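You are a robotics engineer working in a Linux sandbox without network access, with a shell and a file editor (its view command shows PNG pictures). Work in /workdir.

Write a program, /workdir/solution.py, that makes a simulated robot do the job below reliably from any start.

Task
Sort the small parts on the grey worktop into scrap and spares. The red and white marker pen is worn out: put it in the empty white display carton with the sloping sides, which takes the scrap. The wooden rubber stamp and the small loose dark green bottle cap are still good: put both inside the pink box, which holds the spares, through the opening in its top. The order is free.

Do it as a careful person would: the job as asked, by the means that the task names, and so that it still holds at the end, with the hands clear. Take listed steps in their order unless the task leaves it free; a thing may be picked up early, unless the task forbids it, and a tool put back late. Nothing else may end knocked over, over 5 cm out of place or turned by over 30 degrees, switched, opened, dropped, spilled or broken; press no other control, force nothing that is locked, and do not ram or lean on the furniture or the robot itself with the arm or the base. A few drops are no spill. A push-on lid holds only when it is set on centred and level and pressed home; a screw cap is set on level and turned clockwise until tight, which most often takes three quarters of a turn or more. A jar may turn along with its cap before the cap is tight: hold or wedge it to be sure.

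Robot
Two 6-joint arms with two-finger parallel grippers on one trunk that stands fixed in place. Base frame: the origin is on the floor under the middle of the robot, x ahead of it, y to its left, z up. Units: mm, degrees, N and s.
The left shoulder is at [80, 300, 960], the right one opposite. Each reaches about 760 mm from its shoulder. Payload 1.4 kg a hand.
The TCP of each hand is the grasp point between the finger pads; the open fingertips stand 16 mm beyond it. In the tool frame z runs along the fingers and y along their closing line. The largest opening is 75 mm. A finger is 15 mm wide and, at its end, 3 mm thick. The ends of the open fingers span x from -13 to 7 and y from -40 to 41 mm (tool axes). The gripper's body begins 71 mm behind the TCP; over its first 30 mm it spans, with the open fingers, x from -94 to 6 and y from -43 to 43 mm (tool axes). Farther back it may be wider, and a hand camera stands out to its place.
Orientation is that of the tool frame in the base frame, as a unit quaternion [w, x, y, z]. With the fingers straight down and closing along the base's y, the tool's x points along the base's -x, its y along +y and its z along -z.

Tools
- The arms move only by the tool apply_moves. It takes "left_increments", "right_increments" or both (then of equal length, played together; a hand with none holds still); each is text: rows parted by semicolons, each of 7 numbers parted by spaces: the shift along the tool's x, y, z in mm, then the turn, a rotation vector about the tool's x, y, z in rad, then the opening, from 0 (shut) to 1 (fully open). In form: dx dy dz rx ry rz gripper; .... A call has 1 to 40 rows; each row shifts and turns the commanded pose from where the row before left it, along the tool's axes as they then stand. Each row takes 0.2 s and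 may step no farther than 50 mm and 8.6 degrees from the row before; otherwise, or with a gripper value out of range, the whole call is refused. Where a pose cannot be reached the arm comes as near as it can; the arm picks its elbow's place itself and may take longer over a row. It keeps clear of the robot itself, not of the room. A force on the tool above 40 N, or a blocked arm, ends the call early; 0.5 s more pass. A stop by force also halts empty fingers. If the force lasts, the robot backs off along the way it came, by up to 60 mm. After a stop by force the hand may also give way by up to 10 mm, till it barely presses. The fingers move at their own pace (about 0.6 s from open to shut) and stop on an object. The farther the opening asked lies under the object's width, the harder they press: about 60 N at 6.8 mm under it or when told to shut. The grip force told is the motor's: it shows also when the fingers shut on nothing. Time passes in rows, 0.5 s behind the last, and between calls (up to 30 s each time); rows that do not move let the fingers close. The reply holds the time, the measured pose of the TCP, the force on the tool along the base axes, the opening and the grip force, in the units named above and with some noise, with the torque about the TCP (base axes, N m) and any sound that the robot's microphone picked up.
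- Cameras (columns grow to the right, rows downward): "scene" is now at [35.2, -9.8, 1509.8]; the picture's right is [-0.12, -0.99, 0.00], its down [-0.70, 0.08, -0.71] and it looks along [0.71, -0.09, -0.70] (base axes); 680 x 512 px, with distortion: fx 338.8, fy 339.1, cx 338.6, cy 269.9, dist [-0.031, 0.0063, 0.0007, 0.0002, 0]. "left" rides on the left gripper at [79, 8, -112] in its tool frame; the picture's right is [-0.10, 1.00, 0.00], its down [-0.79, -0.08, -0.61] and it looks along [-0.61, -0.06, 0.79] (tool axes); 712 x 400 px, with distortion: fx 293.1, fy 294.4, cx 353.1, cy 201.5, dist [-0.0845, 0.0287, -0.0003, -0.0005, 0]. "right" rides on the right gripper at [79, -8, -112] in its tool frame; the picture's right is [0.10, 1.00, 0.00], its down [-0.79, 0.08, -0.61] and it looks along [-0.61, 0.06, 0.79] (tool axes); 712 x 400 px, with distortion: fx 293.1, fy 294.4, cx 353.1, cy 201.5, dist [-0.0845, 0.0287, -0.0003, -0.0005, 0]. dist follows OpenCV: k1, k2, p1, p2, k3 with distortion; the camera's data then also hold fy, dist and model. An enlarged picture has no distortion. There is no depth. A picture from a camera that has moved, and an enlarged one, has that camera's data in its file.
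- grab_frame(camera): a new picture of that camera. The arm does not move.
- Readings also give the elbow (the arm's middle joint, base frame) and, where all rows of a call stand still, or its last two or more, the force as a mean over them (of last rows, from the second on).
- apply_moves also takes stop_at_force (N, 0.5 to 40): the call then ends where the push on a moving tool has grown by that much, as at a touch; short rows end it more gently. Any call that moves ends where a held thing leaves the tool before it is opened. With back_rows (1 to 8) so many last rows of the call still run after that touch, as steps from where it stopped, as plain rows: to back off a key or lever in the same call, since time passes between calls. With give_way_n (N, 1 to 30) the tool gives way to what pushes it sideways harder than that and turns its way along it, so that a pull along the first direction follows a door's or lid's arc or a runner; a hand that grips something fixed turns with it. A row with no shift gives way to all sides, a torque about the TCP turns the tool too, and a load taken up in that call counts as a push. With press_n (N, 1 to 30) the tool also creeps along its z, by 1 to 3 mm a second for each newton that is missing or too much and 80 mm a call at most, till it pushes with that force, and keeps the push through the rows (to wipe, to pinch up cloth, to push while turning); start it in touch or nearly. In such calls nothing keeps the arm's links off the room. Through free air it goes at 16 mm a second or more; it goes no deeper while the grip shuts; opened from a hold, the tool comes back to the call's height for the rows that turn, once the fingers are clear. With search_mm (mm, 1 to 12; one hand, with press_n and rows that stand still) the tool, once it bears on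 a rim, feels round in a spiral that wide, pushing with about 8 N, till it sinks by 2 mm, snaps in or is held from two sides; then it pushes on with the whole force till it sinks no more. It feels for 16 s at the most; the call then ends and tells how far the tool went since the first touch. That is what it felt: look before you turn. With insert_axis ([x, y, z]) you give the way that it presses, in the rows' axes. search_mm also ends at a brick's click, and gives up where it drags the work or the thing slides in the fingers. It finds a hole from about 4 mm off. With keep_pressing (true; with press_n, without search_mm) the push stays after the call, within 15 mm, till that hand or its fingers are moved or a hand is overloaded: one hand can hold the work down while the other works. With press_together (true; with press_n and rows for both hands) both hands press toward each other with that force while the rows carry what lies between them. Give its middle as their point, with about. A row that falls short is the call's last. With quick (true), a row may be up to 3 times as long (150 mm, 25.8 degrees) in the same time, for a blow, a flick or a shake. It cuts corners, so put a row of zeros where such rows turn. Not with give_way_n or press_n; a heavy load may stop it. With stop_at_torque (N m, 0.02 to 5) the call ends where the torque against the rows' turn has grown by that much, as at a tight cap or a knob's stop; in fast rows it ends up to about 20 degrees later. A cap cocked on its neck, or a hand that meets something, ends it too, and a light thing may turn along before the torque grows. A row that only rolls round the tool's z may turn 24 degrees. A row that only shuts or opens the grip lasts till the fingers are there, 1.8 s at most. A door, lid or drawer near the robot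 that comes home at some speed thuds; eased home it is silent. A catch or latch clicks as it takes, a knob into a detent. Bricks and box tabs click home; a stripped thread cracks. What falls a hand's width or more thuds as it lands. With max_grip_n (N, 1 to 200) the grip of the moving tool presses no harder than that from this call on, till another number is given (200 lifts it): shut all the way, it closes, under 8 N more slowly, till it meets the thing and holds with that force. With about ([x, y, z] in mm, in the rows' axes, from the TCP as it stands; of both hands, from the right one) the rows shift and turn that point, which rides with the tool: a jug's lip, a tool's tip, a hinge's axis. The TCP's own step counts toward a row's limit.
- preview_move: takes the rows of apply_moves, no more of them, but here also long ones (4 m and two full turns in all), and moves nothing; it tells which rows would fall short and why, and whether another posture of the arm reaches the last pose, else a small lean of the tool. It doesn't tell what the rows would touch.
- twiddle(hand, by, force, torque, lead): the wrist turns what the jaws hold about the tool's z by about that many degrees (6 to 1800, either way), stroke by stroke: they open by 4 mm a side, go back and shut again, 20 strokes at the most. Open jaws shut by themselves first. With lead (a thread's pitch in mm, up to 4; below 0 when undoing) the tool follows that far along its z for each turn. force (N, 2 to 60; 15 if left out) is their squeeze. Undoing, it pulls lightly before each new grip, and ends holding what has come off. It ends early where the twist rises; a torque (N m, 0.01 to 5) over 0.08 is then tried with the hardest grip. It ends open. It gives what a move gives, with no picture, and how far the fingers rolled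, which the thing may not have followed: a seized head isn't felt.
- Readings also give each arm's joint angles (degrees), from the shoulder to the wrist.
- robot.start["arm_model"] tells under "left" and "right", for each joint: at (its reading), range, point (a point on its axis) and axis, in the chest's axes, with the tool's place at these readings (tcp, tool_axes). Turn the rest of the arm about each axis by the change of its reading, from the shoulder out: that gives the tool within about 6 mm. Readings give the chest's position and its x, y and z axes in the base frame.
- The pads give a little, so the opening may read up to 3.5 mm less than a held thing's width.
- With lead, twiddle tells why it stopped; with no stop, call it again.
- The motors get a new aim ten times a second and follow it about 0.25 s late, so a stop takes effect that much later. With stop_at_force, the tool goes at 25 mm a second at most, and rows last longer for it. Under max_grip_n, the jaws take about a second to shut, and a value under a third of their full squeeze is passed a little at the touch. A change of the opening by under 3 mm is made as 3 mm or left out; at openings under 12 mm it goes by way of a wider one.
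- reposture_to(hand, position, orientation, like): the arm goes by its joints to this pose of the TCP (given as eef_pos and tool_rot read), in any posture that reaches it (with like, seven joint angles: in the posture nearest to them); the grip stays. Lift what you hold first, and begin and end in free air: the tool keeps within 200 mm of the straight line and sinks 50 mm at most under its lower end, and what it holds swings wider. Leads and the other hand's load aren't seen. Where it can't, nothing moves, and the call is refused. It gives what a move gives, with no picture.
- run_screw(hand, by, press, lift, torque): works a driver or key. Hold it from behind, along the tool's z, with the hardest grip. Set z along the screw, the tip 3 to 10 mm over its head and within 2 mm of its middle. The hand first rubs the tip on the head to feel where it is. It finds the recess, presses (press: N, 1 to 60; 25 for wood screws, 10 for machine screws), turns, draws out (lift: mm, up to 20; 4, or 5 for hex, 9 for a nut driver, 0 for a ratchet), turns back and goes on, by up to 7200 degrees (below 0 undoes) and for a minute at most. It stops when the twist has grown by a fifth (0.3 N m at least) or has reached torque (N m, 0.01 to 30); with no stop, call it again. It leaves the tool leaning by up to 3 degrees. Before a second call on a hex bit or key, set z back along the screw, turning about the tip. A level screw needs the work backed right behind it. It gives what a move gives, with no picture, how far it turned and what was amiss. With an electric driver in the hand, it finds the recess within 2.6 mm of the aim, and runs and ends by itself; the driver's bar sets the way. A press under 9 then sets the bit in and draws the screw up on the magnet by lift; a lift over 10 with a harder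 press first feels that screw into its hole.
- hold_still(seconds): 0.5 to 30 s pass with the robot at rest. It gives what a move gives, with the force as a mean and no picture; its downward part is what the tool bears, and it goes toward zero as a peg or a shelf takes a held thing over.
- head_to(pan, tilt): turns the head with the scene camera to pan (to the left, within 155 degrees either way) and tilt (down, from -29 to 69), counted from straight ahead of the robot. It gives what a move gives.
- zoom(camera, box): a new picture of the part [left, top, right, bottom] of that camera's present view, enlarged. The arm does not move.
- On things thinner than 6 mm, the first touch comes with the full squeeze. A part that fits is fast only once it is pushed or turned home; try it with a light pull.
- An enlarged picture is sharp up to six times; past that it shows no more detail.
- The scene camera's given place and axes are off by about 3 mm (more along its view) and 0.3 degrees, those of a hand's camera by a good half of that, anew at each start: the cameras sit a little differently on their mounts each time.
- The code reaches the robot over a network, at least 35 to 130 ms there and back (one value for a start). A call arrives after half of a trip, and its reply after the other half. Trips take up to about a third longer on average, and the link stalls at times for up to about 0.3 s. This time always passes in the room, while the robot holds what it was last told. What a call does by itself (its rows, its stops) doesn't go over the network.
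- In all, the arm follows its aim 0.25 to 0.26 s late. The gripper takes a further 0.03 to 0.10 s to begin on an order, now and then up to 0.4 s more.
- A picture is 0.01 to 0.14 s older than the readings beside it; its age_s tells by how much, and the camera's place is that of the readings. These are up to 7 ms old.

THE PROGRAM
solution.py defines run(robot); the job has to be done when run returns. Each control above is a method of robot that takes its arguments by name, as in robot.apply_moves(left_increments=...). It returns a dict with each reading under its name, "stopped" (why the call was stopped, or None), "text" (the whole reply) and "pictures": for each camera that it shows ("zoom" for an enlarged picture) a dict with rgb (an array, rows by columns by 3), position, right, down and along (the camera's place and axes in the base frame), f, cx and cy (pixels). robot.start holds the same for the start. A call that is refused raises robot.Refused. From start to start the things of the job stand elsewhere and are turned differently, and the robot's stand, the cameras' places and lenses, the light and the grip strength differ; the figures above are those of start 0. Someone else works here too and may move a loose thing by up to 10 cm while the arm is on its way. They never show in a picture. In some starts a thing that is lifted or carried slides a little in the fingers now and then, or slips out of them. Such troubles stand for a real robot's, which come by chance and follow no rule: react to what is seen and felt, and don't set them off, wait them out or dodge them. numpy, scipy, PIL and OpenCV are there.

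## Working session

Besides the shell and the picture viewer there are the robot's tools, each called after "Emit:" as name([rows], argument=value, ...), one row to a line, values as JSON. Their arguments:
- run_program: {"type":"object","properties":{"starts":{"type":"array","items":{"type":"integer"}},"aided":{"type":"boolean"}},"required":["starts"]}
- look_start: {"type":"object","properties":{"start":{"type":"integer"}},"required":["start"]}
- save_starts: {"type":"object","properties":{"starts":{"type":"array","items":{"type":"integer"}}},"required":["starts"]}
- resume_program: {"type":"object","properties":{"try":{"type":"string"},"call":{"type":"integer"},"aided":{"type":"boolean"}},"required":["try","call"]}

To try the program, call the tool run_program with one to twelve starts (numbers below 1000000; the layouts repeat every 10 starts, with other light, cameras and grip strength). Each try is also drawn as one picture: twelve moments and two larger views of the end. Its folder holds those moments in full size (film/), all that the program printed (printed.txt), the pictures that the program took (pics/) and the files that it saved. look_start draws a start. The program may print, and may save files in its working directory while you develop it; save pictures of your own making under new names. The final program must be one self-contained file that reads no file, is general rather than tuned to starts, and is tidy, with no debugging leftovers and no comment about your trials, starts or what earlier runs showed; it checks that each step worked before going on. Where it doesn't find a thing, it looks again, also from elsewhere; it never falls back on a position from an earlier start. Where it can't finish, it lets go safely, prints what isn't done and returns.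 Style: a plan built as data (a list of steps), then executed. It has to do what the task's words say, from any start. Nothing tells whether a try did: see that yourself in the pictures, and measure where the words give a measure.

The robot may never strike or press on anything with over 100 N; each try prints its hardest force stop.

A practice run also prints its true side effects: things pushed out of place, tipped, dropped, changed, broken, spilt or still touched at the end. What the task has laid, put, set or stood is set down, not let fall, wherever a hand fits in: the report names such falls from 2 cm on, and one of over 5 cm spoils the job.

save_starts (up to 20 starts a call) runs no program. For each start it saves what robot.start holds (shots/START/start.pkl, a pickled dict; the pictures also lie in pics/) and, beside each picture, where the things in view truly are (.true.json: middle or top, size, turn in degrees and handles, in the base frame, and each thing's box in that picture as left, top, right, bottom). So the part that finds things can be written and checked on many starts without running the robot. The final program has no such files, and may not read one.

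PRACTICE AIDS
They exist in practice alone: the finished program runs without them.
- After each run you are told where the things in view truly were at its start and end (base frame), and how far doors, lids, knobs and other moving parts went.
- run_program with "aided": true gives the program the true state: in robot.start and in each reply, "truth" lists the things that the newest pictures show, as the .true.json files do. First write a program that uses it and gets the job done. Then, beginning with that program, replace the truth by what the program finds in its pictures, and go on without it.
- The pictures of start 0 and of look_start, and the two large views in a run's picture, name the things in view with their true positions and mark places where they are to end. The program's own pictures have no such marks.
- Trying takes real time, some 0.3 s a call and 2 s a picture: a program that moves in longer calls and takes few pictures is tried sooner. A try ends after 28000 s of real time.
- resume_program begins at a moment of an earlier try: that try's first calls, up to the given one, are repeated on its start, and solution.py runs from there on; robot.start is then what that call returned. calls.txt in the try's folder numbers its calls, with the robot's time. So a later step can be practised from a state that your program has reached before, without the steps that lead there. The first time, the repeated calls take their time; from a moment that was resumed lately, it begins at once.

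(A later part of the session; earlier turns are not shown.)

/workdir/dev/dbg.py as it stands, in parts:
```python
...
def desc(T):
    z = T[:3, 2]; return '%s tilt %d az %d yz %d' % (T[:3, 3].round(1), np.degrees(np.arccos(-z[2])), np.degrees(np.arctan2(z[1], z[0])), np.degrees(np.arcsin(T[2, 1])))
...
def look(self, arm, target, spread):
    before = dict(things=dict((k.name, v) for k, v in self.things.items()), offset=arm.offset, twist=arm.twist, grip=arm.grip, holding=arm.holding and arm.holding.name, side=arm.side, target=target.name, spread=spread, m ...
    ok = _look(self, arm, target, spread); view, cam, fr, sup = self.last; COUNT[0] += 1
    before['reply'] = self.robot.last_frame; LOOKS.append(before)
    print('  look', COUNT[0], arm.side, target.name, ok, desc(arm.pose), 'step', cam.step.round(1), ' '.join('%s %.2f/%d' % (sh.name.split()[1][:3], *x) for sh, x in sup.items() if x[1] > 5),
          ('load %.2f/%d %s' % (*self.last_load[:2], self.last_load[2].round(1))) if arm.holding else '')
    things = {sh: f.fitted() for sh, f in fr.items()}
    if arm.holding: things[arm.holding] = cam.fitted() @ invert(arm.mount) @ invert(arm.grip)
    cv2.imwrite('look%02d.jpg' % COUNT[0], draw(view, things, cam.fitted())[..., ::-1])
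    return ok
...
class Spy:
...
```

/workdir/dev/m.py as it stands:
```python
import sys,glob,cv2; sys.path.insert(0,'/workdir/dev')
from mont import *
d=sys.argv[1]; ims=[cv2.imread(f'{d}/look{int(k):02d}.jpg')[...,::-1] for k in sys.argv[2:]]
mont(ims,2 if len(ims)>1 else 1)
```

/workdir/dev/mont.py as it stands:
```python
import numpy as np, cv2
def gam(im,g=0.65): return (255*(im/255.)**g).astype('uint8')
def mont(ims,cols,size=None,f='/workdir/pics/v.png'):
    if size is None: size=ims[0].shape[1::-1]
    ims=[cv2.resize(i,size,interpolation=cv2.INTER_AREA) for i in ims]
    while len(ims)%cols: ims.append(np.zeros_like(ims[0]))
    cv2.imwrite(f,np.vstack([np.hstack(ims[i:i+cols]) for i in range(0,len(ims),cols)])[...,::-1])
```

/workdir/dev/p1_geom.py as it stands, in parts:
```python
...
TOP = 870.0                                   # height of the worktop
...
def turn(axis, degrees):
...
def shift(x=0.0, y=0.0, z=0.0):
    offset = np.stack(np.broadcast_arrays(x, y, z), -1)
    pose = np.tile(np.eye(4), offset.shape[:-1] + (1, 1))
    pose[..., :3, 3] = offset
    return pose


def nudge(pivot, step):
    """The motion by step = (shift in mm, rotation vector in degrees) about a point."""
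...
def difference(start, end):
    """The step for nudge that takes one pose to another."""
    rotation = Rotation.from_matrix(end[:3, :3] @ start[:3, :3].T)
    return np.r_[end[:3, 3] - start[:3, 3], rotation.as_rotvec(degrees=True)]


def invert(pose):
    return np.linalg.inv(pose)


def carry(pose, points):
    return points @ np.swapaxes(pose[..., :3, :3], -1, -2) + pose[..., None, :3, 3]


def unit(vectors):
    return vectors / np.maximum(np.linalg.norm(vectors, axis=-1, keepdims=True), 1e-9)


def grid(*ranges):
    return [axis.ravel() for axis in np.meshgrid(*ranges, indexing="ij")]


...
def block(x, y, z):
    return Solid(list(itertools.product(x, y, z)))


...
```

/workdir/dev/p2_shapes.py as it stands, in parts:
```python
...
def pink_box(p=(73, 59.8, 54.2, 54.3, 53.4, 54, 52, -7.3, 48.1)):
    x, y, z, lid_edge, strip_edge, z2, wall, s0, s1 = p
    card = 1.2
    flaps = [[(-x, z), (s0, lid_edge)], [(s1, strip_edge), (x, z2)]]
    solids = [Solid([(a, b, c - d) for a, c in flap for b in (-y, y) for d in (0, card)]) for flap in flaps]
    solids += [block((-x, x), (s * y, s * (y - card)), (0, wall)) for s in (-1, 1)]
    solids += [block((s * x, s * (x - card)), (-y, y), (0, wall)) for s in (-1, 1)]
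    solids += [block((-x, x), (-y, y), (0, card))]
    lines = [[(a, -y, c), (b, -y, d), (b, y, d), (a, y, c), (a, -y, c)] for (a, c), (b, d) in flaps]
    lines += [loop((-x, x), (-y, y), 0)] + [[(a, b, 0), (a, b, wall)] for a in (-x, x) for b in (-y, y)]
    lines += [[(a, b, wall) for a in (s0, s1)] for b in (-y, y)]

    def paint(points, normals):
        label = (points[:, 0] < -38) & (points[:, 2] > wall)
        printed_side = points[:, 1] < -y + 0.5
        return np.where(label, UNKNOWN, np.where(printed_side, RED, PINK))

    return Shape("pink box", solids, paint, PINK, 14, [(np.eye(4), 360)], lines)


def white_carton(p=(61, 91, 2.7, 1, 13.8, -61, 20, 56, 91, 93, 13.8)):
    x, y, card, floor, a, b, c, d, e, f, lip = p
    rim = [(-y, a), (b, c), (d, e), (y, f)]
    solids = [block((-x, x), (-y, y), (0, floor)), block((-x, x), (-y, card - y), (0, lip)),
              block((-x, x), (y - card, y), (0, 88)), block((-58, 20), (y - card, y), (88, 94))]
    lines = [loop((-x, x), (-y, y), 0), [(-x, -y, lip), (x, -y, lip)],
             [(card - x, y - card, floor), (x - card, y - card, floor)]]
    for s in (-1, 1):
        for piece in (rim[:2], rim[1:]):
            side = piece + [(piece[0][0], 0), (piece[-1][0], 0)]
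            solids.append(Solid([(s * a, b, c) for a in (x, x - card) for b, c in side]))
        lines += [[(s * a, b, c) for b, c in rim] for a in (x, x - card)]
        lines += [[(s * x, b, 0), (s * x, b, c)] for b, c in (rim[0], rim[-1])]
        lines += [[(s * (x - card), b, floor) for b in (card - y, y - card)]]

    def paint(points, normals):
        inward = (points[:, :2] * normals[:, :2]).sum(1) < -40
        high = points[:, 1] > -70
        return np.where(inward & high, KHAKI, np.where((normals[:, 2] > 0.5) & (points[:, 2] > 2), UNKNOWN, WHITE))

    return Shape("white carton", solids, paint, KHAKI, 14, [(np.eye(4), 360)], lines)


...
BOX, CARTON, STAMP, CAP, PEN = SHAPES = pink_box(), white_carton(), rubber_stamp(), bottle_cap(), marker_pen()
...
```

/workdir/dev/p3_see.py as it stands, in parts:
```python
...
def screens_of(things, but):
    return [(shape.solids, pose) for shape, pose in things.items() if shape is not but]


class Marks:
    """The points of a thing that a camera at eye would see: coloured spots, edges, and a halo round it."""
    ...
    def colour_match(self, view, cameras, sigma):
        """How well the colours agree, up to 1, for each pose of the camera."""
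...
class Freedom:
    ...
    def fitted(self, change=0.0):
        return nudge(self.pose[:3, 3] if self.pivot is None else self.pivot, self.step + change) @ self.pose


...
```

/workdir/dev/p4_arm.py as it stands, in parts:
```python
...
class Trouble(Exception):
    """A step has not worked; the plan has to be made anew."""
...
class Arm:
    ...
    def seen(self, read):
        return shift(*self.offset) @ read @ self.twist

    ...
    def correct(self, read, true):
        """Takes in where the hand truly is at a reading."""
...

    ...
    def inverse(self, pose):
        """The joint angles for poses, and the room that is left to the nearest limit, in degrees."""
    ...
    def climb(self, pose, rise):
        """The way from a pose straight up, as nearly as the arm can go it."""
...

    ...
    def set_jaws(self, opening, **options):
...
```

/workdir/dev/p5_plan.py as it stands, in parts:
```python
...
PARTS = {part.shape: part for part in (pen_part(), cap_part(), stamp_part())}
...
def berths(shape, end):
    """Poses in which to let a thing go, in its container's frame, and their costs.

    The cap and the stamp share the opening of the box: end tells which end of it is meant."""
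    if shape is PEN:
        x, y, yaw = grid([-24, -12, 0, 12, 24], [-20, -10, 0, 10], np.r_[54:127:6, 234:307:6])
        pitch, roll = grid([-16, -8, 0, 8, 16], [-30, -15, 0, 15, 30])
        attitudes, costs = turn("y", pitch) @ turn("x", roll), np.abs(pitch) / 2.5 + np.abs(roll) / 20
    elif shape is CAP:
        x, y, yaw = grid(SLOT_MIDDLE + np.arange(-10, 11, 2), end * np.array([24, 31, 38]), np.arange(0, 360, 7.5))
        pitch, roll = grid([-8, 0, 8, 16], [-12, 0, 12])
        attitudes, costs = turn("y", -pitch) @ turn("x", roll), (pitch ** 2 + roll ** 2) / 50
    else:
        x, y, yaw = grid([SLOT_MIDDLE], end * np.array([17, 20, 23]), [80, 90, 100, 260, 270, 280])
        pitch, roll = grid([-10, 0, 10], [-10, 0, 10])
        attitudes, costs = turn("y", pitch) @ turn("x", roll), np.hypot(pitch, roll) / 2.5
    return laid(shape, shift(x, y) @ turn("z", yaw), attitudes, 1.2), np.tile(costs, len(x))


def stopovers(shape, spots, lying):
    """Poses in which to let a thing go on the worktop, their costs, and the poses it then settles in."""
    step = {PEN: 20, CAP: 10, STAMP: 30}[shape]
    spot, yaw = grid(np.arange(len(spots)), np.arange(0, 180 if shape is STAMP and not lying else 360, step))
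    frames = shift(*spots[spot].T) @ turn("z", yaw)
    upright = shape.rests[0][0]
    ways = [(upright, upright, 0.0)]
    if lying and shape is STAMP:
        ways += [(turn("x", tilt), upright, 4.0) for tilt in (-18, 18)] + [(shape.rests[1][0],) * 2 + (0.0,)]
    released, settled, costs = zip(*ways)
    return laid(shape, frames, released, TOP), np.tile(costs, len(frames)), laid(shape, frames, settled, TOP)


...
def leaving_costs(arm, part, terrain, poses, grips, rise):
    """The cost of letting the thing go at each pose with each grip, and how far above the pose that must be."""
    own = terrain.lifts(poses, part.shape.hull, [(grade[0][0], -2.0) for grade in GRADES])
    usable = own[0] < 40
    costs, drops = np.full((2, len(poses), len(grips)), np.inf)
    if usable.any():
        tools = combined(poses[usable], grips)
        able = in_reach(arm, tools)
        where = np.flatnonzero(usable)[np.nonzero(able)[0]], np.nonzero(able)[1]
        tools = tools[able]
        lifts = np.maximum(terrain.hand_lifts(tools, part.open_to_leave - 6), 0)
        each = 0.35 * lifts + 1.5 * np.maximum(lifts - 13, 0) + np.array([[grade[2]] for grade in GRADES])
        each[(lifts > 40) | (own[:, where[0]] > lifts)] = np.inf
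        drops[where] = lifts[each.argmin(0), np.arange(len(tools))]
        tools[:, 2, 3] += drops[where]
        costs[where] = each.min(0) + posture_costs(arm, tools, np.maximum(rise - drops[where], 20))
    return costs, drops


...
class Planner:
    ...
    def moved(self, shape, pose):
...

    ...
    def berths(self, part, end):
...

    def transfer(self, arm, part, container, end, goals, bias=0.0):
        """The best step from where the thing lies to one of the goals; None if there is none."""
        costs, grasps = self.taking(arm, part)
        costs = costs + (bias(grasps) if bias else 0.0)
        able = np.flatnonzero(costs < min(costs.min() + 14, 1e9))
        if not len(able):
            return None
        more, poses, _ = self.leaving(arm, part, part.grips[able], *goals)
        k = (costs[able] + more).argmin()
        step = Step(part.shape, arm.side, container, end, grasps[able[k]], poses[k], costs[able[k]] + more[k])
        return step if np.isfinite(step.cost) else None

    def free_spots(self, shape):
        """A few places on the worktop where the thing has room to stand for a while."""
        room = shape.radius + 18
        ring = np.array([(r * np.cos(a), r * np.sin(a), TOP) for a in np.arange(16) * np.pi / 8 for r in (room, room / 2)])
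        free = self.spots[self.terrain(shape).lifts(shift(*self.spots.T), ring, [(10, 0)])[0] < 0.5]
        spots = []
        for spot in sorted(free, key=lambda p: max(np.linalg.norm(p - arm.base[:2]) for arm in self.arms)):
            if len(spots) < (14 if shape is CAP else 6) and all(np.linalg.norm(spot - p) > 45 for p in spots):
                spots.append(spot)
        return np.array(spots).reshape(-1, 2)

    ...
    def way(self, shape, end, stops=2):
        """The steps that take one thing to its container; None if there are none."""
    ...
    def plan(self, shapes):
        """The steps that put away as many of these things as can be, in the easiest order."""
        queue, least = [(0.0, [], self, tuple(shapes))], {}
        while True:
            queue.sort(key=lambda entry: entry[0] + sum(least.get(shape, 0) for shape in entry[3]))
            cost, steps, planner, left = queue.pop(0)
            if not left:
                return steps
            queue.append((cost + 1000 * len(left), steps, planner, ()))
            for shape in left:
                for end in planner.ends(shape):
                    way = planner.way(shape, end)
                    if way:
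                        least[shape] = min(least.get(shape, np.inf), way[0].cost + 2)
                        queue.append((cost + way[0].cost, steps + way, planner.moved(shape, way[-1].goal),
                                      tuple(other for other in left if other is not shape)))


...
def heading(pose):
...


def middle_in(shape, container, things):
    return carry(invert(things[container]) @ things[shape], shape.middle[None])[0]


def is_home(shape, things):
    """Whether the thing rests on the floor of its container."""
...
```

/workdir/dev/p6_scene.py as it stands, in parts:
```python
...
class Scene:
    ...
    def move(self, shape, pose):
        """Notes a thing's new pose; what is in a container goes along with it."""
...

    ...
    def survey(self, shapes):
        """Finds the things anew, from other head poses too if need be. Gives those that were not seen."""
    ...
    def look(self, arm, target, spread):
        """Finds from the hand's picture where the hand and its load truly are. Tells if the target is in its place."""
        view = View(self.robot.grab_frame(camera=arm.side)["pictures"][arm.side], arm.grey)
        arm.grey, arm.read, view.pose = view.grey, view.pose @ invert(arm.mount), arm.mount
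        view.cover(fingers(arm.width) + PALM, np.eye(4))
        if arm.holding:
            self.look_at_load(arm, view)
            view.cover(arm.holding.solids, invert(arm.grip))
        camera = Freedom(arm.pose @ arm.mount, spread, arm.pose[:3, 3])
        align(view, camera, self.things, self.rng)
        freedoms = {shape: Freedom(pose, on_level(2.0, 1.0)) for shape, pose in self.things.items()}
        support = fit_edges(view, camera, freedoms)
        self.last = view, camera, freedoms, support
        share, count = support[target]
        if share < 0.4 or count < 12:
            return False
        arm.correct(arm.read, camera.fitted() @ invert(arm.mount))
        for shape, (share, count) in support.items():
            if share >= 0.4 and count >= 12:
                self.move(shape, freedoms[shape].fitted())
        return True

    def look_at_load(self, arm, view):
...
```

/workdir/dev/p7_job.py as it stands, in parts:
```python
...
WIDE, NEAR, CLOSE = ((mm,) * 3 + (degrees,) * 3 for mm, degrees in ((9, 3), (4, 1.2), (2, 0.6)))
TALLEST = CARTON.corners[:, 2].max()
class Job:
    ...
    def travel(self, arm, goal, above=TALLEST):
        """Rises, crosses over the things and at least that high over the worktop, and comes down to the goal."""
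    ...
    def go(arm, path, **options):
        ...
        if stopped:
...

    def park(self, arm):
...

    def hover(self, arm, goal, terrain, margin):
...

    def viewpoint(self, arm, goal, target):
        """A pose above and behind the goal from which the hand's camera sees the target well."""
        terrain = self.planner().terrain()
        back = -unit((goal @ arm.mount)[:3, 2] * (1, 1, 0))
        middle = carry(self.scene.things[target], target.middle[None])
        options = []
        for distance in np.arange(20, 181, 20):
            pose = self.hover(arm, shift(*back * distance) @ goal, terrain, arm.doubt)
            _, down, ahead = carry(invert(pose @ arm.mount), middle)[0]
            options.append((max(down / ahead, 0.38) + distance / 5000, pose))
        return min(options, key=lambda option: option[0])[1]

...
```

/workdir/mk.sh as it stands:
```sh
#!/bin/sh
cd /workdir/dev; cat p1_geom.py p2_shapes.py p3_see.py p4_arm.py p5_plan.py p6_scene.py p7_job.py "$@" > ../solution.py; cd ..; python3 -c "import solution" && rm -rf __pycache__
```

```bash
cd /workdir; python3 - <<'E'
s=open('dev/p5_plan.py').read()
s=s.replace("each = 0.35 * lifts + 1.5 * np.maximum(lifts - 13, 0) +","each = 0.35 * lifts + 2.5 * np.maximum(lifts - 14, 0) +")
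s=s.replace('''goals, bias=0.0):''','''goals):''').replace('''        costs = costs + (bias(grasps) if bias else 0.0)
''','')
s=s.replace('''    def free_spots(self, shape):''','''    def goals(self, step):
        """The poses that would do for a step's goal, their costs, and the room needed above them."""
        if step.container:
            return self.berths(PARTS[step.shape], step.end)
        changes = np.column_stack(grid([0], [0], [0], [-4, 0, 4], [-4, 0, 4], [-10, 0, 10]))
        poses = nudge(carry(step.goal, step.shape.middle[None])[0], changes) @ step.goal
        poses[:, 2, 3] += TOP - carry(poses, step.shape.corners)[..., 2].min(1)
        return poses, np.abs(changes) @ [0, 0, 0, 1, 1, 0.3], 45

    def renew(self, arm, step):
        """The step with the grasp that is best now."""
        return self.transfer(arm, PARTS[step.shape], step.container, step.end, self.goals(step))

    def release(self, arm, goals, steady):
        """The best pose in which to let go of the held thing; None if there is none.

        steady is the cost of each mm and each degree by which the hand would have to change its place."""
        poses, costs, rise = goals
        more, drops = leaving_costs(arm, PARTS[arm.holding], self.terrain(), poses, arm.grip[None], rise)
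        changes = poses @ arm.grip - arm.pose
        costs = costs + more[:, 0] + steady * (np.linalg.norm(changes[:, :2, 3], axis=1)
                                               + 40 * np.linalg.norm(changes[:, :3, :3], axis=(1, 2)))
        k = costs.argmin()
        return shift(z=drops[k, 0]) @ poses[k] if np.isfinite(costs[k]) else None

    def free_spots(self, shape):''')
s=s.replace('''        upright = shape.rests[0][0]
        frame = step.goal @ invert(upright)
        settled = step.goal if frame[2, 2] < 0.9 else shift(*frame[:2, 3], TOP) @ turn("z", heading(frame)) @ upright
        onward = self.moved(shape, settled).way(shape, end, stops - 1)
''','''        onward = self.moved(shape, come_to_rest(shape, step.goal)).way(shape, end, stops - 1)
''')
s=s.replace('''def middle_in(''','''def come_to_rest(shape, pose):
    """Where a thing will lie that is let go in that pose, a little over the worktop or a container's floor."""
    upright = shape.rests[0][0]
    frame = pose @ invert(upright)
    if frame[2, 2] < 0.8:
        return shift(z=TOP - carry(pose, shape.corners)[:, 2].min()) @ pose
    return shift(*frame[:2, 3], TOP) @ turn("z", heading(frame)) @ upright


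def middle_in(''')
s=s.replace('''moved(shape, way[-1].goal),''','''moved(shape, come_to_rest(shape, way[-1].goal)),''')
open('dev/p5_plan.py','w').write(s)

s=open('dev/p6_scene.py').read()
s=s.replace('''        self.last = view, camera, freedoms, support
        share, count = support[target]
        if share < 0.4 or count < 12:
            return False
        arm.correct(arm.read, camera.fitted() @ invert(arm.mount))
        for shape, (share, count) in support.items():
            if share >= 0.4 and count >= 12:
                self.move(shape, freedoms[shape].fitted())
        return True
''','''        self.last = view, camera, freedoms, support
        met = [shape for shape, (share, count) in support.items() if share >= 0.45 and count >= 12]
        if not met or (target and target not in met):
            return False
        arm.correct(arm.read, camera.fitted() @ invert(arm.mount))
        for shape in met:
            self.move(shape, freedoms[shape].fitted())
        return True
''')
open('dev/p6_scene.py','w').write(s)

s=open('dev/p7_job.py').read()
s=s[:s.index('    def viewpoint(')]+'''    def viewpoint(self, arm, goal, middle):
        """A pose above and behind the goal from which the hand's camera sees that point well."""
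        terrain = self.planner().terrain()
        back = -unit((goal @ arm.mount)[:3, 2] * (1, 1, 0))
        options = []
        for distance in np.arange(20, 181, 20):
            pose = self.hover(arm, shift(*back * distance) @ goal, terrain, arm.doubt)
            _, down, ahead = carry(invert(pose @ arm.mount), middle[None])[0]
            options.append((max(abs(down) / ahead, 0.38) + distance / 5000, pose))
        return min(options, key=lambda option: option[0])[1]

    def check(self, arm, target, spread):
        if not self.scene.look(arm, target, spread) and target:
            raise Trouble(f"the {target.name} is not where it was")

    def sight(self, arm, goal, target, above):
        """Goes to where the hand's camera has the goal before it, and finds where the hand truly is."""
        middle = self.scene.things[target][:3, 3] if target else goal[:3, 3]
        self.travel(arm, self.viewpoint(arm, goal, middle), above)
        self.check(arm, target, WIDE if arm.doubt > 20 else NEAR)
        arm.doubt = 20

    def creep(self, arm, goal):
        """Goes over the goal and straight down to it, in short moves that each make up for the last one's miss."""
        height = arm.pose[2, 3] - goal[2, 3]
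        for rise in [*np.linspace(height, 0, int(abs(height) / 14) + 2), 0, 0]:
            pose = shift(z=rise) @ goal
            if np.abs(difference(arm.pose, pose)).max() > 1.0:
                self.go(arm, [pose], pace=8, keep_lag=True, stop_at_force=25)
        miss = difference(arm.pose, goal)
        if np.hypot(*miss[:2]) > 5 or abs(miss[2]) > 9:
            raise Trouble(f"the {arm.side} hand does not get to its goal")

    def hover_over(self, arm, goal, target):
        self.travel(arm, self.hover(arm, goal, self.planner().terrain(), 14), 0)
        self.check(arm, target, NEAR)

    def lower(self, arm, goal, target):
        """Brings the hand down to goal(), which follows the target as the hand's camera sees it."""
        if arm.pose[2, 3] - goal()[2, 3] > 18:
            self.creep(arm, shift(z=14) @ goal())
            self.scene.look(arm, target, CLOSE)
        self.creep(arm, goal())

    def take(self, arm, step):
        part, things = PARTS[step.shape], self.scene.things
        arm.set_jaws(part.open_to_take)
        for approach in (lambda goal: self.sight(arm, goal, part.shape, TALLEST),
                         lambda goal: self.hover_over(arm, goal, part.shape)):
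            step = self.planner().renew(arm, step)
            if step is None:
                raise Trouble(f"the {arm.side} hand cannot take the {part.shape.name}")
            approach(things[part.shape] @ step.grasp)
        self.lower(arm, lambda: things[part.shape] @ step.grasp, part.shape)
        self.scene.look(arm, part.shape, CLOSE)
        arm.set_jaws(0, max_grip_n=part.squeeze)
        if not part.width - 7 < arm.width < part.width + 4:
            arm.set_jaws(part.open_to_take)
            raise Trouble(f"the {part.shape.name} was not caught")
        arm.holding, arm.grip = part.shape, invert(things.pop(part.shape)) @ arm.pose
        arm.grip = arm.grip @ shift(y=(invert(arm.grip) @ step.grasp)[1, 3])

    def put(self, arm, goals, container):
        part, things = PARTS[arm.holding], self.scene.things
        above = container.corners[:, 2].max() if container else 0

        def choose(steady):
            planner = self.planner()
            pose = planner.release(arm, goals(planner), steady)
            if pose is None:
                raise Trouble(f"the {arm.side} hand cannot set the {part.shape.name} down there")
            own = invert(things[container]) @ pose if container else pose
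            return lambda: (things[container] @ own if container else own) @ arm.grip

        self.sight(arm, choose(0)(), container, above)
        self.hover_over(arm, choose(0.03)(), container)
        goal = choose(0.3)
        self.lower(arm, goal, container)
        arm.set_jaws(part.open_to_leave)
        things[part.shape] = come_to_rest(part.shape, arm.pose @ invert(arm.grip))
        arm.holding = None
        self.go(arm, arm.climb(arm.pose, 45), pace=12, keep_lag=True)

    def take_stock(self):
        """Clears the view and finds all things that are not in a hand."""
        for arm in self.arms.values():
            self.park(arm)
        held = [arm.holding for arm in self.arms.values()]
        return self.scene.survey([shape for shape in SHAPES if shape not in held])

    def carry_out(self, step):
        arm = self.arms[step.side]
        self.take(arm, step)
        for _ in range(3):
            try:
                self.put(arm, lambda planner: planner.goals(step), step.container)
                break
            except Trouble as trouble:
                print(trouble)
                arm.set_jaws(0)
                if arm.width < PARTS[step.shape].width - 8:
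                    arm.holding = None
                    raise Trouble(f"the {step.shape.name} has slipped out")
                self.take_stock()
        self.take_stock()
        if step.shape not in self.scene.things or (step.container and not is_home(step.shape, self.scene.things)):
            raise Trouble(f"the {step.shape.name} is not where it was put")


def run(robot):
    job = Job(robot)
    for _ in range(8):
        try:
            job.take_stock()
            things = job.scene.things
            plan = job.planner().plan([shape for shape in PARTS if shape in things and PARTS[shape].home in things
                                       and not is_home(shape, things)])
            for step in plan:
                job.carry_out(step)
            break
        except Trouble as trouble:
            print(trouble)
'''
open('dev/p7_job.py','w').write(s)
s=open('dev/dbg.py').read()
s=s.replace("target=target.name","target=target and target.name").replace("arm.side, target.name, ok","arm.side, target and target.name, ok")
s=s.replace("'%s %.2f/%d' % (sh.name.split()[1][:3], *x)","'%s %.2f/%d c%.2f' % (sh.name.split()[1][:3], *x, Marks(sh, fr[sh].fitted(), cam.fitted()[:3, 3], screens_of(self.things, sh)).colour_match(view, cam.fitted()[None], 1)[0])")
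s+='''
def wrap(cls, name, before=None, after=None):
    f = getattr(cls, name)
    def g(self, *a, **k):
        if before: before(self, *a, **k)
        r = f(self, *a, **k)
        if after: after(self, r, *a, **k)
        return r
    setattr(cls, name, g)
wrap(Job, 'carry_out', lambda j, st: print('STEP call', j.scene.robot.n, st.shape.name, st.side, st.container and st.container.name, 'cost %.1f' % st.cost))
wrap(Job, 'take', None, lambda j, r, arm, st: print('  took call', j.scene.robot.n, 'width', arm.width, 'grip', desc(arm.grip)))
wrap(Job, 'creep', None, lambda j, r, arm, goal: print('  creep miss', difference(arm.pose, goal).round(1), 'lag', difference(arm.read, arm.aim).round(1), 'F', j.scene.robot.last.get(arm.side + '_contact_force')))
wrap(Job, 'lower', None, lambda j, r, arm, goal, t: arm.holding and print('  release: lowest %.1f' % (carry(arm.pose @ invert(arm.grip), arm.holding.corners)[:, 2].min() - TOP), desc(arm.pose)))
wrap(Scene, 'survey', None, lambda s, r, shapes: print('  survey', ' | '.join('%s %s %.0f %.2f' % (sh.name.split()[1], T[:2, 3].round(), heading(T), QUAL.get(sh, 0)) for sh, T in s.things.items()), 'missing', [x.name for x in r]))
QUAL = {}
wrap(Scene, 'find', None, lambda s, r, shape, *a, **k: QUAL.__setitem__(shape, r[0]))
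_run = run
def run(robot):
    try: _run(Spy(robot))
    finally: pickle.dump(LOOKS, open('looks.pkl', 'wb'))
'''
open('dev/dbg.py','w').write(s)
E
./mk.sh dbg.py
```

```text
(no output)
```

Emit:
run_program(starts=[0], aided=true)

```text
start 0: the program ran to its end; ended at 204 s after 118 calls; force stops 0; side effects: none; picture: runs/008_start0/film.png
truly, at the start (base frame, mm): rubber stamp middle [438.0, 158.0, 909.0], turned -127.0 degrees; pink sweets box middle [608.0, 73.0, 897.0], turned 104.0 degrees; marker pen middle [433.0, -86.0, 879.0], turned -148.0 degrees; display carton middle [616.0, -218.0, 917.0], turned -83.0 degrees; lid middle [450.0, -226.0, 884.0], turned -90.0 degrees; sponge middle [445.0, 605.0, 956.0]; spray bottle middle [530.0, 510.0, 1075.0], turned 10.0 degrees; spray bottle trigger middle [494.0, 504.0, 1165.0], turned to -0.0 degrees (shut 0.0, open 20.0); microfibre cloth middle [611.0, -562.0, 873.0], its own corners [[434.0, -404.0, 873.0], [455.0, -727.0, 874.0], [777.0, -713.0, 873.0], [757.0, -391.0, 875.0]], 100% lying open; cleaning cupboard drawer middle [587.0, -561.0, 740.0], slid to 0.0 (shut 0.0, open 445.0); top side unit drawer middle [587.0, -10.0, 744.0], slid to 0.0 (shut 0.0, open 445.0)
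truly, at the end (base frame, mm): rubber stamp middle [621.0, 97.0, 913.0], turned -166.0 degrees; pink sweets box middle [608.0, 73.0, 897.0], turned 104.0 degrees; marker pen middle [615.0, -218.0, 882.0], turned -174.0 degrees; display carton middle [616.0, -218.0, 917.0], turned -83.0 degrees; lid middle [564.0, 85.0, 886.0], turned -85.0 degrees; sponge middle [445.0, 605.0, 956.0]; spray bottle trigger middle [494.0, 504.0, 1165.0], turned to -0.0 degrees (shut 0.0, open 20.0); spray bottle middle [530.0, 510.0, 1075.0], turned 10.0 degrees
truly, parts that move: spray bottle trigger turns from 0 (shut) to 20 (open) degrees: -0 at the start, -0 to -0 on the way, -0 at the end; cleaning cupboard drawer slides from 0 (shut) to 445 (open) mm: 0 at the start, 0 to 0 on the way, 0 at the end; top side unit drawer slides from 0 (shut) to 445 (open) mm: 0 at the start, 0 to 0 on the way, 0 at the end; second side unit drawer slides from 0 (shut) to 445 (open) mm: 0 at the start, 0 to 0 on the way, 0 at the end; barcode scanner trigger turns from 0 (shut) to 12 (open) degrees: -0 at the start, -0 to -0 on the way, -0 at the end; third side unit drawer slides from 0 (shut) to 445 (open) mm: 0 at the start, 0 to 0 on the way, 0 at the end
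.42 cap 0.71/48 c0.69 pen 1.00/16 c0.51 load 0.30/160 [-1.6 -0.3  0.6  0.4 -4.1 -1.1]
  creep miss [ 0.  -0.1 -3.3  0.1  0.4 -0.1] lag [ 2.3 -0.4 -0.8 -0.2  0.   0. ] F [-2.7, 1.4, -0.9]
  release: lowest 4.3 [627.8 104.8 933.8] tilt 50 az -46 yz 0
  survey box [621.  78.] 104 1.72 | carton [ 629. -219.] -84 1.46 | stamp [638. 102.] 14 1.83 | cap [ 460. -225.] -2 1.93 | pen [ 632. -220.] -174 1.71 missing []
STEP call 78 bottle cap left pink box cost 20.0
  look 14 left bottle cap True [ 437.6 -186.5  910.9] tilt 48 az -54 yz 0 step [ 1.3  0.7 -2.6  0.5  0.  -0.9] car 0.79/218 c0.67 cap 0.73/96 c0.57 pen 1.00/82 c0.77 
  look 15 left bottle cap True [ 461.4 -219.5  934.3] tilt 50 az -54 yz 0 step [ 2.   0.4  1.1  0.2  0.3 -0.3] car 0.73/309 c0.57 cap 0.89/96 c0.76 pen 0.87/104 c0.69 
  creep miss [ 0.5 -0.4  4.3 -0.3 -0.2 -0.2] lag [ 1.1 -2.3 15.4 -1.3 -0.6 -0.3] F [-0.9, 1.3, -1.7]
  look 16 left bottle cap True [ 457.5 -220.7  902.4] tilt 49 az -54 yz 0 step [-1.4  0.2 -1.3  0.4  0.2 -0.1] car 0.61/210 c0.66 cap 0.89/96 c0.78 pen 0.96/89 c0.53 
  creep miss [-0.8  0.8 -6.1  0.5  0.3  0. ] lag [ 1.   0.5 -6.9  0.5  0.2  0.2] F [-2.0, 2.9, -0.1]
  look 17 left bottle cap True [ 458.6 -222.7  901.1] tilt 50 az -54 yz 0 step [-1.6 -0.8  1.1 -0.   0.  -0.2] car 0.61/210 c0.55 cap 0.88/95 c0.80 pen 0.95/89 c0.52 
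  took call 96 width 22.9 grip [-1.8  2.2 30.6] tilt 50 az -52 yz 0
  look 18 left pink box True [558.7 164.8 974.5] tilt 41 az -54 yz 6 step [ 3.1  2.9  4.4 -1.2 -0.2 -0.1] box 0.61/183 c0.83 car 0.73/143 c0.33 sta 1.00/38 c0.86 pen 0.65/23 c0.33 load 0.84/59 [-0.1  0.8  1.7 -0.5  0.4  0.4]
  look 19 left pink box True [591.8  97.7 968.3] tilt 41 az -53 yz 8 step [ 1.2  1.  -0.2 -0.  -0.1  0.2] box 0.71/132 c0.97 car 0.79/149 c0.14 sta 0.74/73 c0.79 pen 0.71/23 c0.42 load 0.92/59 [-0.3  0.  -0.  -0.1 -0.1  0.1]
  creep miss [ 0.1  0.3  2.6 -0.2  0.  -0.1] lag [ 1.4 -0.4  1.7 -0.1 -0.1  0.2] F [-0.7, -0.4, 0.1]
  look 20 left pink box True [590.9  95.3 928.4] tilt 41 az -53 yz 8 step [-1.1  0.2 -1.   0.  -0.3 -0. ] box 0.76/104 c0.93 car 0.81/130 c0.09 sta 0.72/47 c0.81 pen 0.53/15 c-0.02 load 0.44/60 [-0.   0.   0.5  0.  -0.2 -0.1]
  creep miss [-2.2  0.7 -1.2  0.3  0.4  0. ] lag [-2.3  1.8 -5.4  0.3  1.   0.2] F [4.5, -2.1, 2.1]
  release: lowest 17.4 [593.8  95.4 919.4] tilt 41 az -53 yz 8
  survey box [621.  78.] 104 1.76 | carton [ 629. -219.] -84 1.47 | stamp [639. 102.] 14 1.82 | cap [594.  97.] -9 0.50 | pen [ 633. -220.] -174 1.71 missing []
```

```bash
cd /workdir; head -42 runs/008_start0/printed.txt | cut -c1-260; python3 dev/m.py runs/008_start0 3 4 5 7 10 11 13 17
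```

```text
  survey box [621.  78.] 104 1.85 | carton [ 629. -219.] -84 1.63 | stamp [449. 163.] 53 1.92 | cap [ 460. -225.] -1 1.93 | pen [445. -84.] -148 1.91 missing []
STEP call 10 marker pen right white carton cost 1.3
  look 1 right marker pen True [ 428.7 -108.4  947.1] tilt 27 az 28 yz -1 step [11.5 -3.6 -4.6 -3.1  1.6  0.6] box 0.97/135 c0.73 car 0.62/261 c0.67 sta 0.96/185 c0.91 cap 1.00/39 c0.84 pen 0.95/178 c0.86 
  look 2 right marker pen True [445.9 -86.7 918.5] tilt 30 az 30 yz 0 step [ 0.5 -0.6 -1.7 -0.1 -0.  -0.3] box 0.97/137 c0.68 car 0.87/206 c0.63 sta 0.92/181 c0.88 cap 1.00/7 c0.00 pen 0.94/161 c0.82 
  creep miss [ 0.1  0.3  0.9  0.  -0.4  0.4] lag [-2.3  1.2 -3.8 -0.   0.1  0.6] F [3.1, 1.5, 2.0]
  look 3 right marker pen True [442.8 -84.7 901.1] tilt 29 az 31 yz 0 step [-0.2  0.3  0.  -0.   0.   0. ] box 1.00/46 c0.07 car 0.78/197 c0.76 sta 0.97/179 c0.85 cap 1.00/6 c0.00 pen 0.92/182 c0.79 
  creep miss [ 0.4 -0.   0.9  0.1 -0.1  0. ] lag [-2.2  0.4 -4.8 -0.2  0.4  0.6] F [-2.0, -0.7, 1.6]
  look 4 right marker pen True [442.6 -84.7 887.1] tilt 29 az 31 yz 0 step [-0.1  0.5  0.  -0.   0.1  0. ] box 1.00/44 c0.02 car 0.82/191 c0.80 sta 0.94/180 c0.84 pen 0.90/185 c0.74 
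  took call 24 width 15.7 grip [1.8 0.  8.6] tilt 29 az -179 yz 0
  look 5 right white carton True [ 607.2 -212.3  910.2] tilt 29 az 8 yz 0 step [-0.5  5.6 -2.7  0.4 -0.3  0.4] box 0.96/81 c0.63 car 0.96/183 c0.39 load 1.00/85 [-0.3 -1.6 -0.7  0.7 -1.4 -0. ]
  look 6 right white carton True [ 626.5 -216.   903.7] tilt 29 az 5 yz 0 step [-0.4  0.4 -0.4 -0.1  0.  -0.1] box 0.94/54 c0.59 car 0.98/166 c0.46 load 1.00/85 [ 0.  -0.1 -0.   0.1  0.   0.1]
  creep miss [ 1.4  0.4 -0.5  0.1 -0.   0.2] lag [ 1.  -0.3  3.   0.3 -0.3  0.1] F [-4.9, -0.5, -1.6]
  release: lowest 1.7 [ 626.7 -217.5  890. ] tilt 31 az 4 yz 0
  survey box [621.  78.] 104 1.91 | carton [ 629. -219.] -84 1.48 | stamp [449. 163.] 53 1.90 | cap [ 460. -225.] -2 1.93 | pen [ 633. -220.] -174 1.71 missing []
STEP call 42 rubber stamp left pink box cost 2.2
  look 7 left rubber stamp True [352.4 188.2 958.3] tilt 50 az -7 yz 1 step [ 6.7  7.9 -0.7  0.9 -0.3 -1. ] box 0.79/137 c0.73 car 0.82/288 c0.54 sta 0.92/190 c0.71 cap 0.61/48 c0.69 pen 1.00/43 c0.91 
  look 8 left rubber stamp True [446.6 160.3 964.9] tilt 50 az -6 yz 0 step [ 1.4 -1.6 -0.6 -0.3  0.2  0.1] box 0.77/179 c0.77 car 0.91/232 c0.71 sta 0.78/132 c0.93 pen 1.00/44 c0.94 
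  creep miss [-0.2 -0.3 -0.9  0.  -0.2  0.1] lag [ 0.2  0.1 -4.9  0.1  0.3  0.1] F [-0.3, -0.9, 1.9]
  look 9 left rubber stamp True [446.7 162.9 946. ] tilt 49 az -6 yz 0 step [-0.2 -0.3  0.9  0.1  0.   0. ] box 0.84/107 c0.78 car 0.90/232 c0.66 sta 0.75/189 c0.79 pen 1.00/38 c0.93 
  creep miss [ 0.  -0.3 -0.3 -0.1  0.  -0.1] lag [-0.4  0.1 -3.8 -0.1  0.3 -0.1] F [0.8, -1.0, 2.2]
  look 10 left rubber stamp True [446.9 162.8 931.1] tilt 49 az -6 yz 0 step [-0.4  0.4  0.3  0.1  0.1  0.1] box 0.91/95 c0.72 car 0.87/231 c0.64 sta 0.75/188 c0.72 pen 1.00/36 c0.96 
  took call 55 width 30.2 grip [-2.6  4.4 59. ] tilt 49 az -59 yz 0
  look 11 left pink box True [ 561.5  182.2 1001.5] tilt 49 az -46 yz 0 step [ 0.2  0.8  0.1 -0.2  0.4  0.6] box 0.70/140 c0.89 car 0.79/272 c0.30 cap 0.71/96 c0.71 pen 1.00/34 c0.87 load 0.83/155 [ 0.   1.  -0.3  0.2  0.1  0. ]
  look 12 left pink box True [626.5 107.6 996.1] tilt 49 az -46 yz 0 step [ 1.4  1.5 -1.8  0.1  0.1  0.4] box 0.85/72 c0.99 car 0.81/261 c0.15 cap 0.93/42 c0.75 pen 1.00/33 c0.89 load 0.87/156 [ 0.2  0.3 -0.4  0.7 -0.3 -0.1]
  creep miss [-0.   0.4  0.6  0.2  0.   0. ] lag [ 2.4 -0.7 11.2 -0.4 -1.5 -0.2] F [4.6, -0.7, 0.5]
  look 13 left pink box True [627.2 104.2 942.5] tilt 50 az -47 yz 0 step [-0.9 -0.7 -1.1 -0.  -0.2 -0.1] box 0.70/125 c0.88 car 0.89/211 c0.42 cap 0.71/48 c0.69 pen 1.00/16 c0.51 load 0.30/160 [-1.6 -0.3  0.6  0.4 -4.1 -1.1]
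  creep miss [ 0.  -0.1 -3.3  0.1  0.4 -0.1] lag [ 2.3 -0.4 -0.8 -0.2  0.   0. ] F [-2.7, 1.4, -0.9]
  release: lowest 4.3 [627.8 104.8 933.8] tilt 50 az -46 yz 0
  survey box [621.  78.] 104 1.72 | carton [ 629. -219.] -84 1.46 | stamp [638. 102.] 14 1.83 | cap [ 460. -225.] -2 1.93 | pen [ 632. -220.] -174 1.71 missing []
STEP call 78 bottle cap left pink box cost 20.0
  look 14 left bottle cap True [ 437.6 -186.5  910.9] tilt 48 az -54 yz 0 step [ 1.3  0.7 -2.6  0.5  0.  -0.9] car 0.79/218 c0.67 cap 0.73/96 c0.57 pen 1.00/82 c0.77 
  look 15 left bottle cap True [ 461.4 -219.5  934.3] tilt 50 az -54 yz 0 step [ 2.   0.4  1.1  0.2  0.3 -0.3] car 0.73/309 c0.57 cap 0.89/96 c0.76 pen 0.87/104 c0.69 
  creep miss [ 0.5 -0.4  4.3 -0.3 -0.2 -0.2] lag [ 1.1 -2.3 15.4 -1.3 -0.6 -0.3] F [-0.9, 1.3, -1.7]
  look 16 left bottle cap True [ 457.5 -220.7  902.4] tilt 49 az -54 yz 0 step [-1.4  0.2 -1.3  0.4  0.2 -0.1] car 0.61/210 c0.66 cap 0.89/96 c0.78 pen 0.96/89 c0.53 
  creep miss [-0.8  0.8 -6.1  0.5  0.3  0. ] lag [ 1.   0.5 -6.9  0.5  0.2  0.2] F [-2.0, 2.9, -0.1]
  look 17 left bottle cap True [ 458.6 -222.7  901.1] tilt 50 az -54 yz 0 step [-1.6 -0.8  1.1 -0.   0.  -0.2] car 0.61/210 c0.55 cap 0.88/95 c0.80 pen 0.95/89 c0.52 
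  took call 96 width 22.9 grip [-1.8  2.2 30.6] tilt 50 az -52 yz 0
  look 18 left pink box True [558.7 164.8 974.5] tilt 41 az -54 yz 6 step [ 3.1  2.9  4.4 -1.2 -0.2 -0.1] box 0.61/183 c0.83 car 0.73/143 c0.33 sta 1.00/38 c0.86 pen 0.65/23 c0.33 load 0.84/59 [-0.1  0.8  1.7 -0.5  0.4  0.4]
  look 19 left pink box True [591.8  97.7 968.3] tilt 41 az -53 yz 8 step [ 1.2  1.  -0.2 -0.  -0.1  0.2] box 0.71/132 c0.97 car 0.79/149 c0.14 sta 0.74/73 c0.79 pen 0.71/23 c0.42 load 0.92/59 [-0.3  0.  -0.  -0.1 -0.1  0.1]
  creep miss [ 0.1  0.3  2.6 -0.2  0.  -0.1] lag [ 1.4 -0.4  1.7 -0.1 -0.1  0.2] F [-0.7, -0.4, 0.1]
  look 20 left pink box True [590.9  95.3 928.4] tilt 41 az -53 yz 8 step [-1.1  0.2 -1.   0.  -0.3 -0. ] box 0.76/104 c0.93 car 0.81/130 c0.09 sta 0.72/47 c0.81 pen 0.53/15 c-0.02 load 0.44/60 [-0.   0.   0.5  0.  -0.2 -0.1]
  creep miss [-2.2  0.7 -1.2  0.3  0.4  0. ] lag [-2.3  1.8 -5.4  0.3  1.   0.2] F [4.5, -2.1, 2.1]
```

View /workdir/pics/v.png

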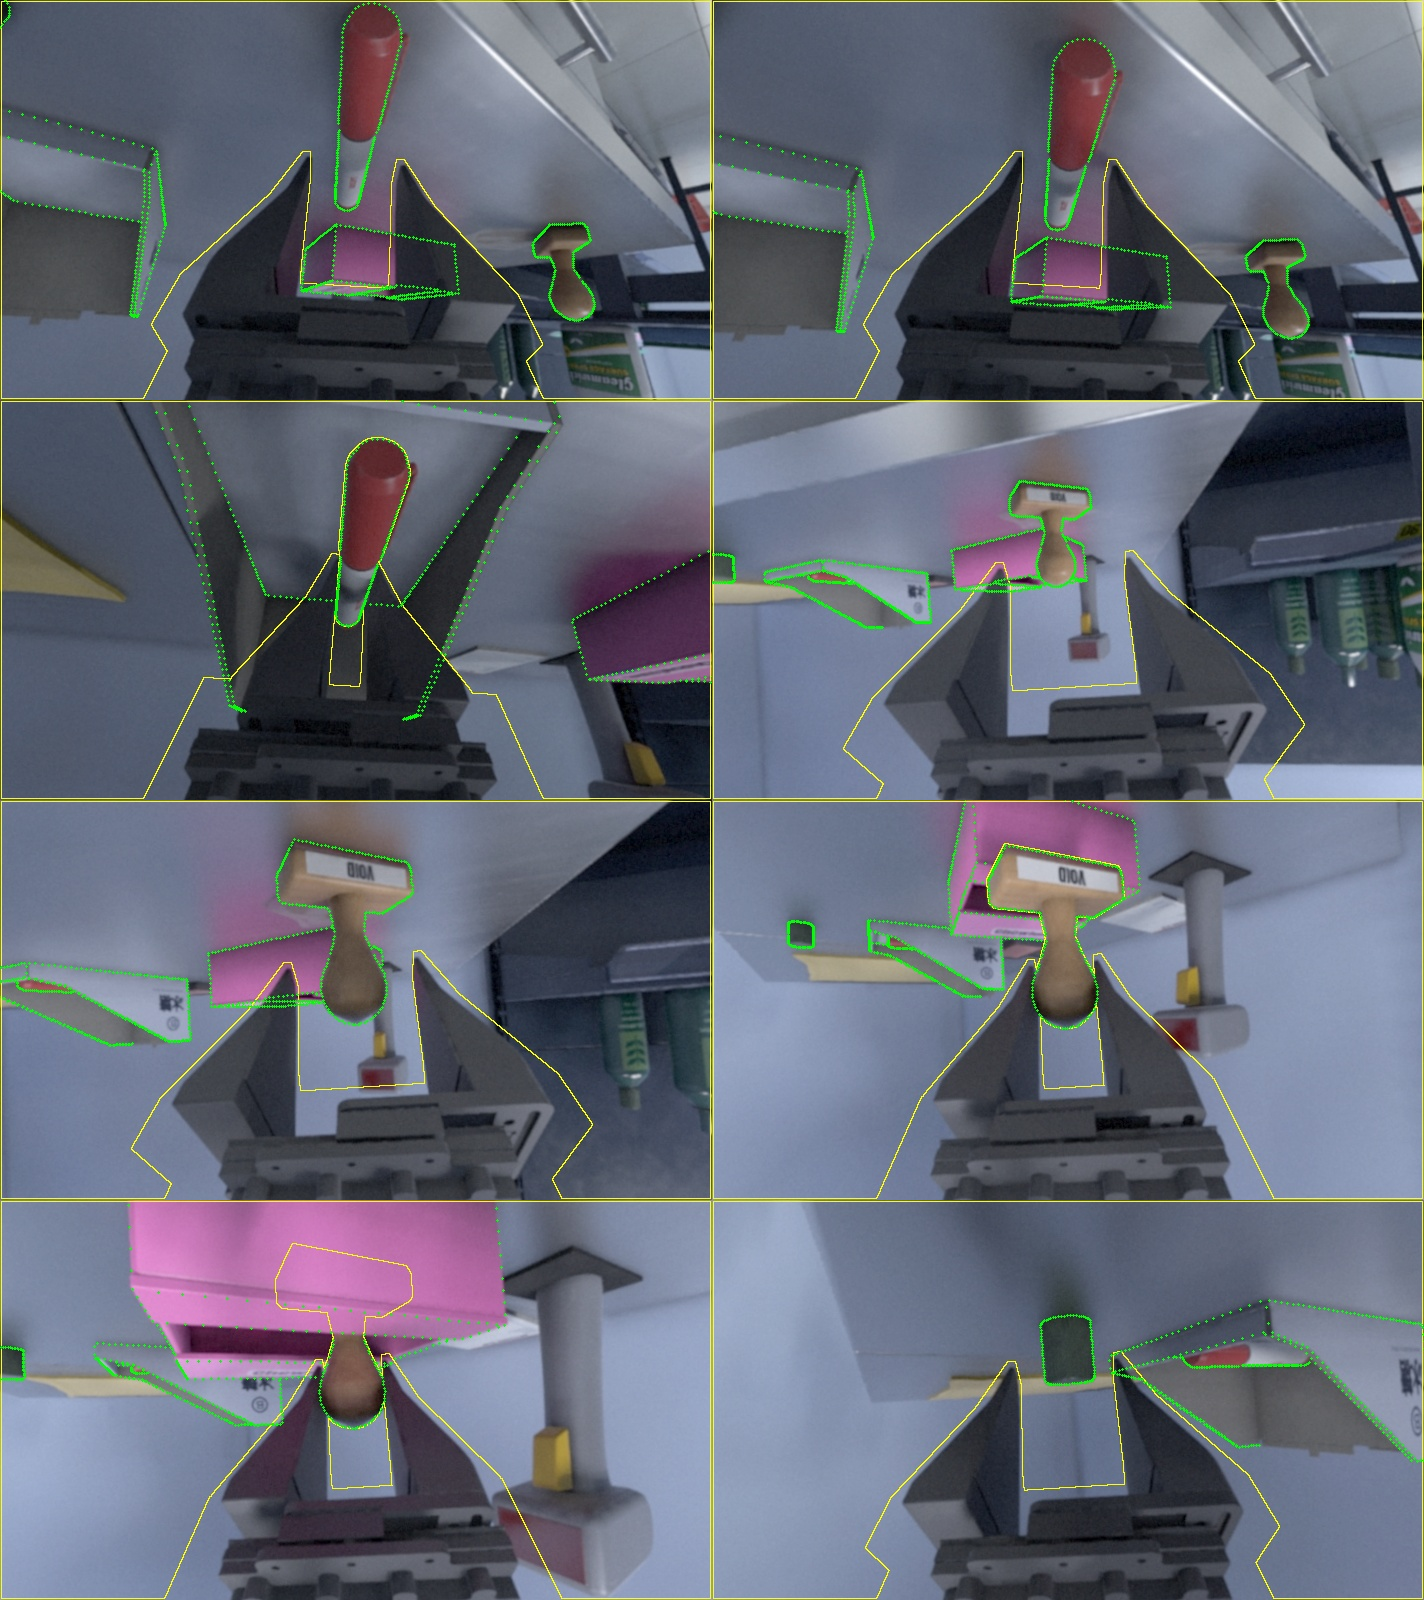

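View /workdir/runs/008_start0/film.png

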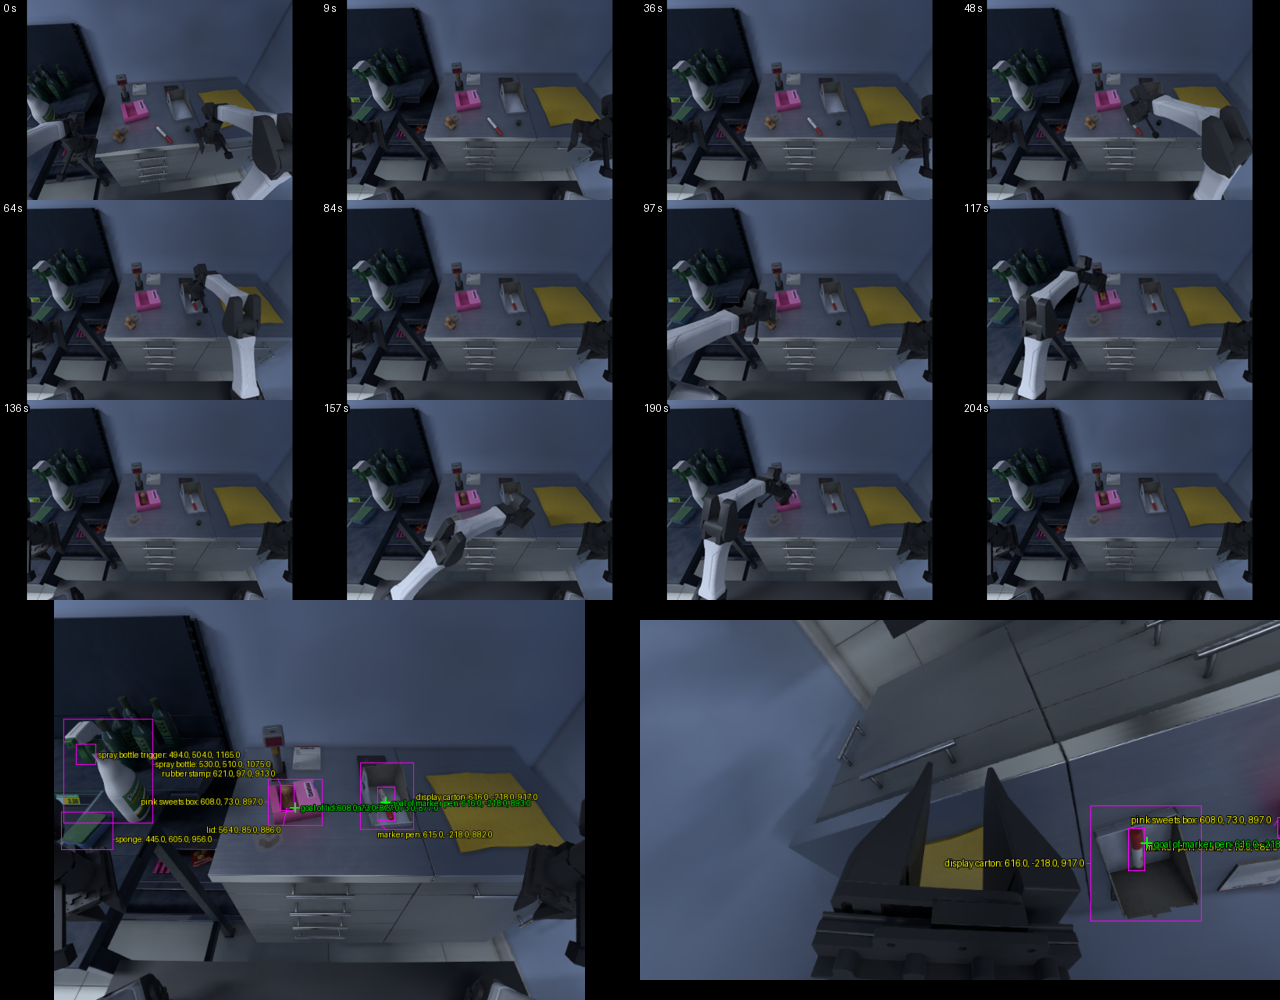

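```bash
cd /workdir; cat >> dev/dbg.py <<'E'
SENT = []
wrap(Arm, 'send', None, lambda a, r, aims, **k: SENT.append((a.side, len(aims), a.inverse(a.seen(aims[-1]))[0], a.inverse(a.pose)[0], a.robot.last[a.side + '_joint angles'], a.robot.last['time_s'], k)))
_run2 = run
def run(robot):
    try: _run2(robot)
    finally: pickle.dump(SENT, open('sent.pkl', 'wb'))
E
python3 - <<'E'
s=open('dev/p2_shapes.py').read()
s=s.replace("solids += [block((-x, x), (-y, y), (0, card))]","solids += [block((-x, x), (-y, y), (0, 4))]")
s=s.replace("p=(61, 91, 2.7, 1, 13.8","p=(61, 91, 2.7, 2.5, 13.8")
open('dev/p2_shapes.py','w').write(s)
s=open('dev/p5_plan.py').read()
s=s.replace("attitudes, 1.2), np.tile","attitudes, 3 if shape is PEN else 4), np.tile")
open('dev/p5_plan.py','w').write(s)
E
./mk.sh dbg.py
```

```text
(no output)
```

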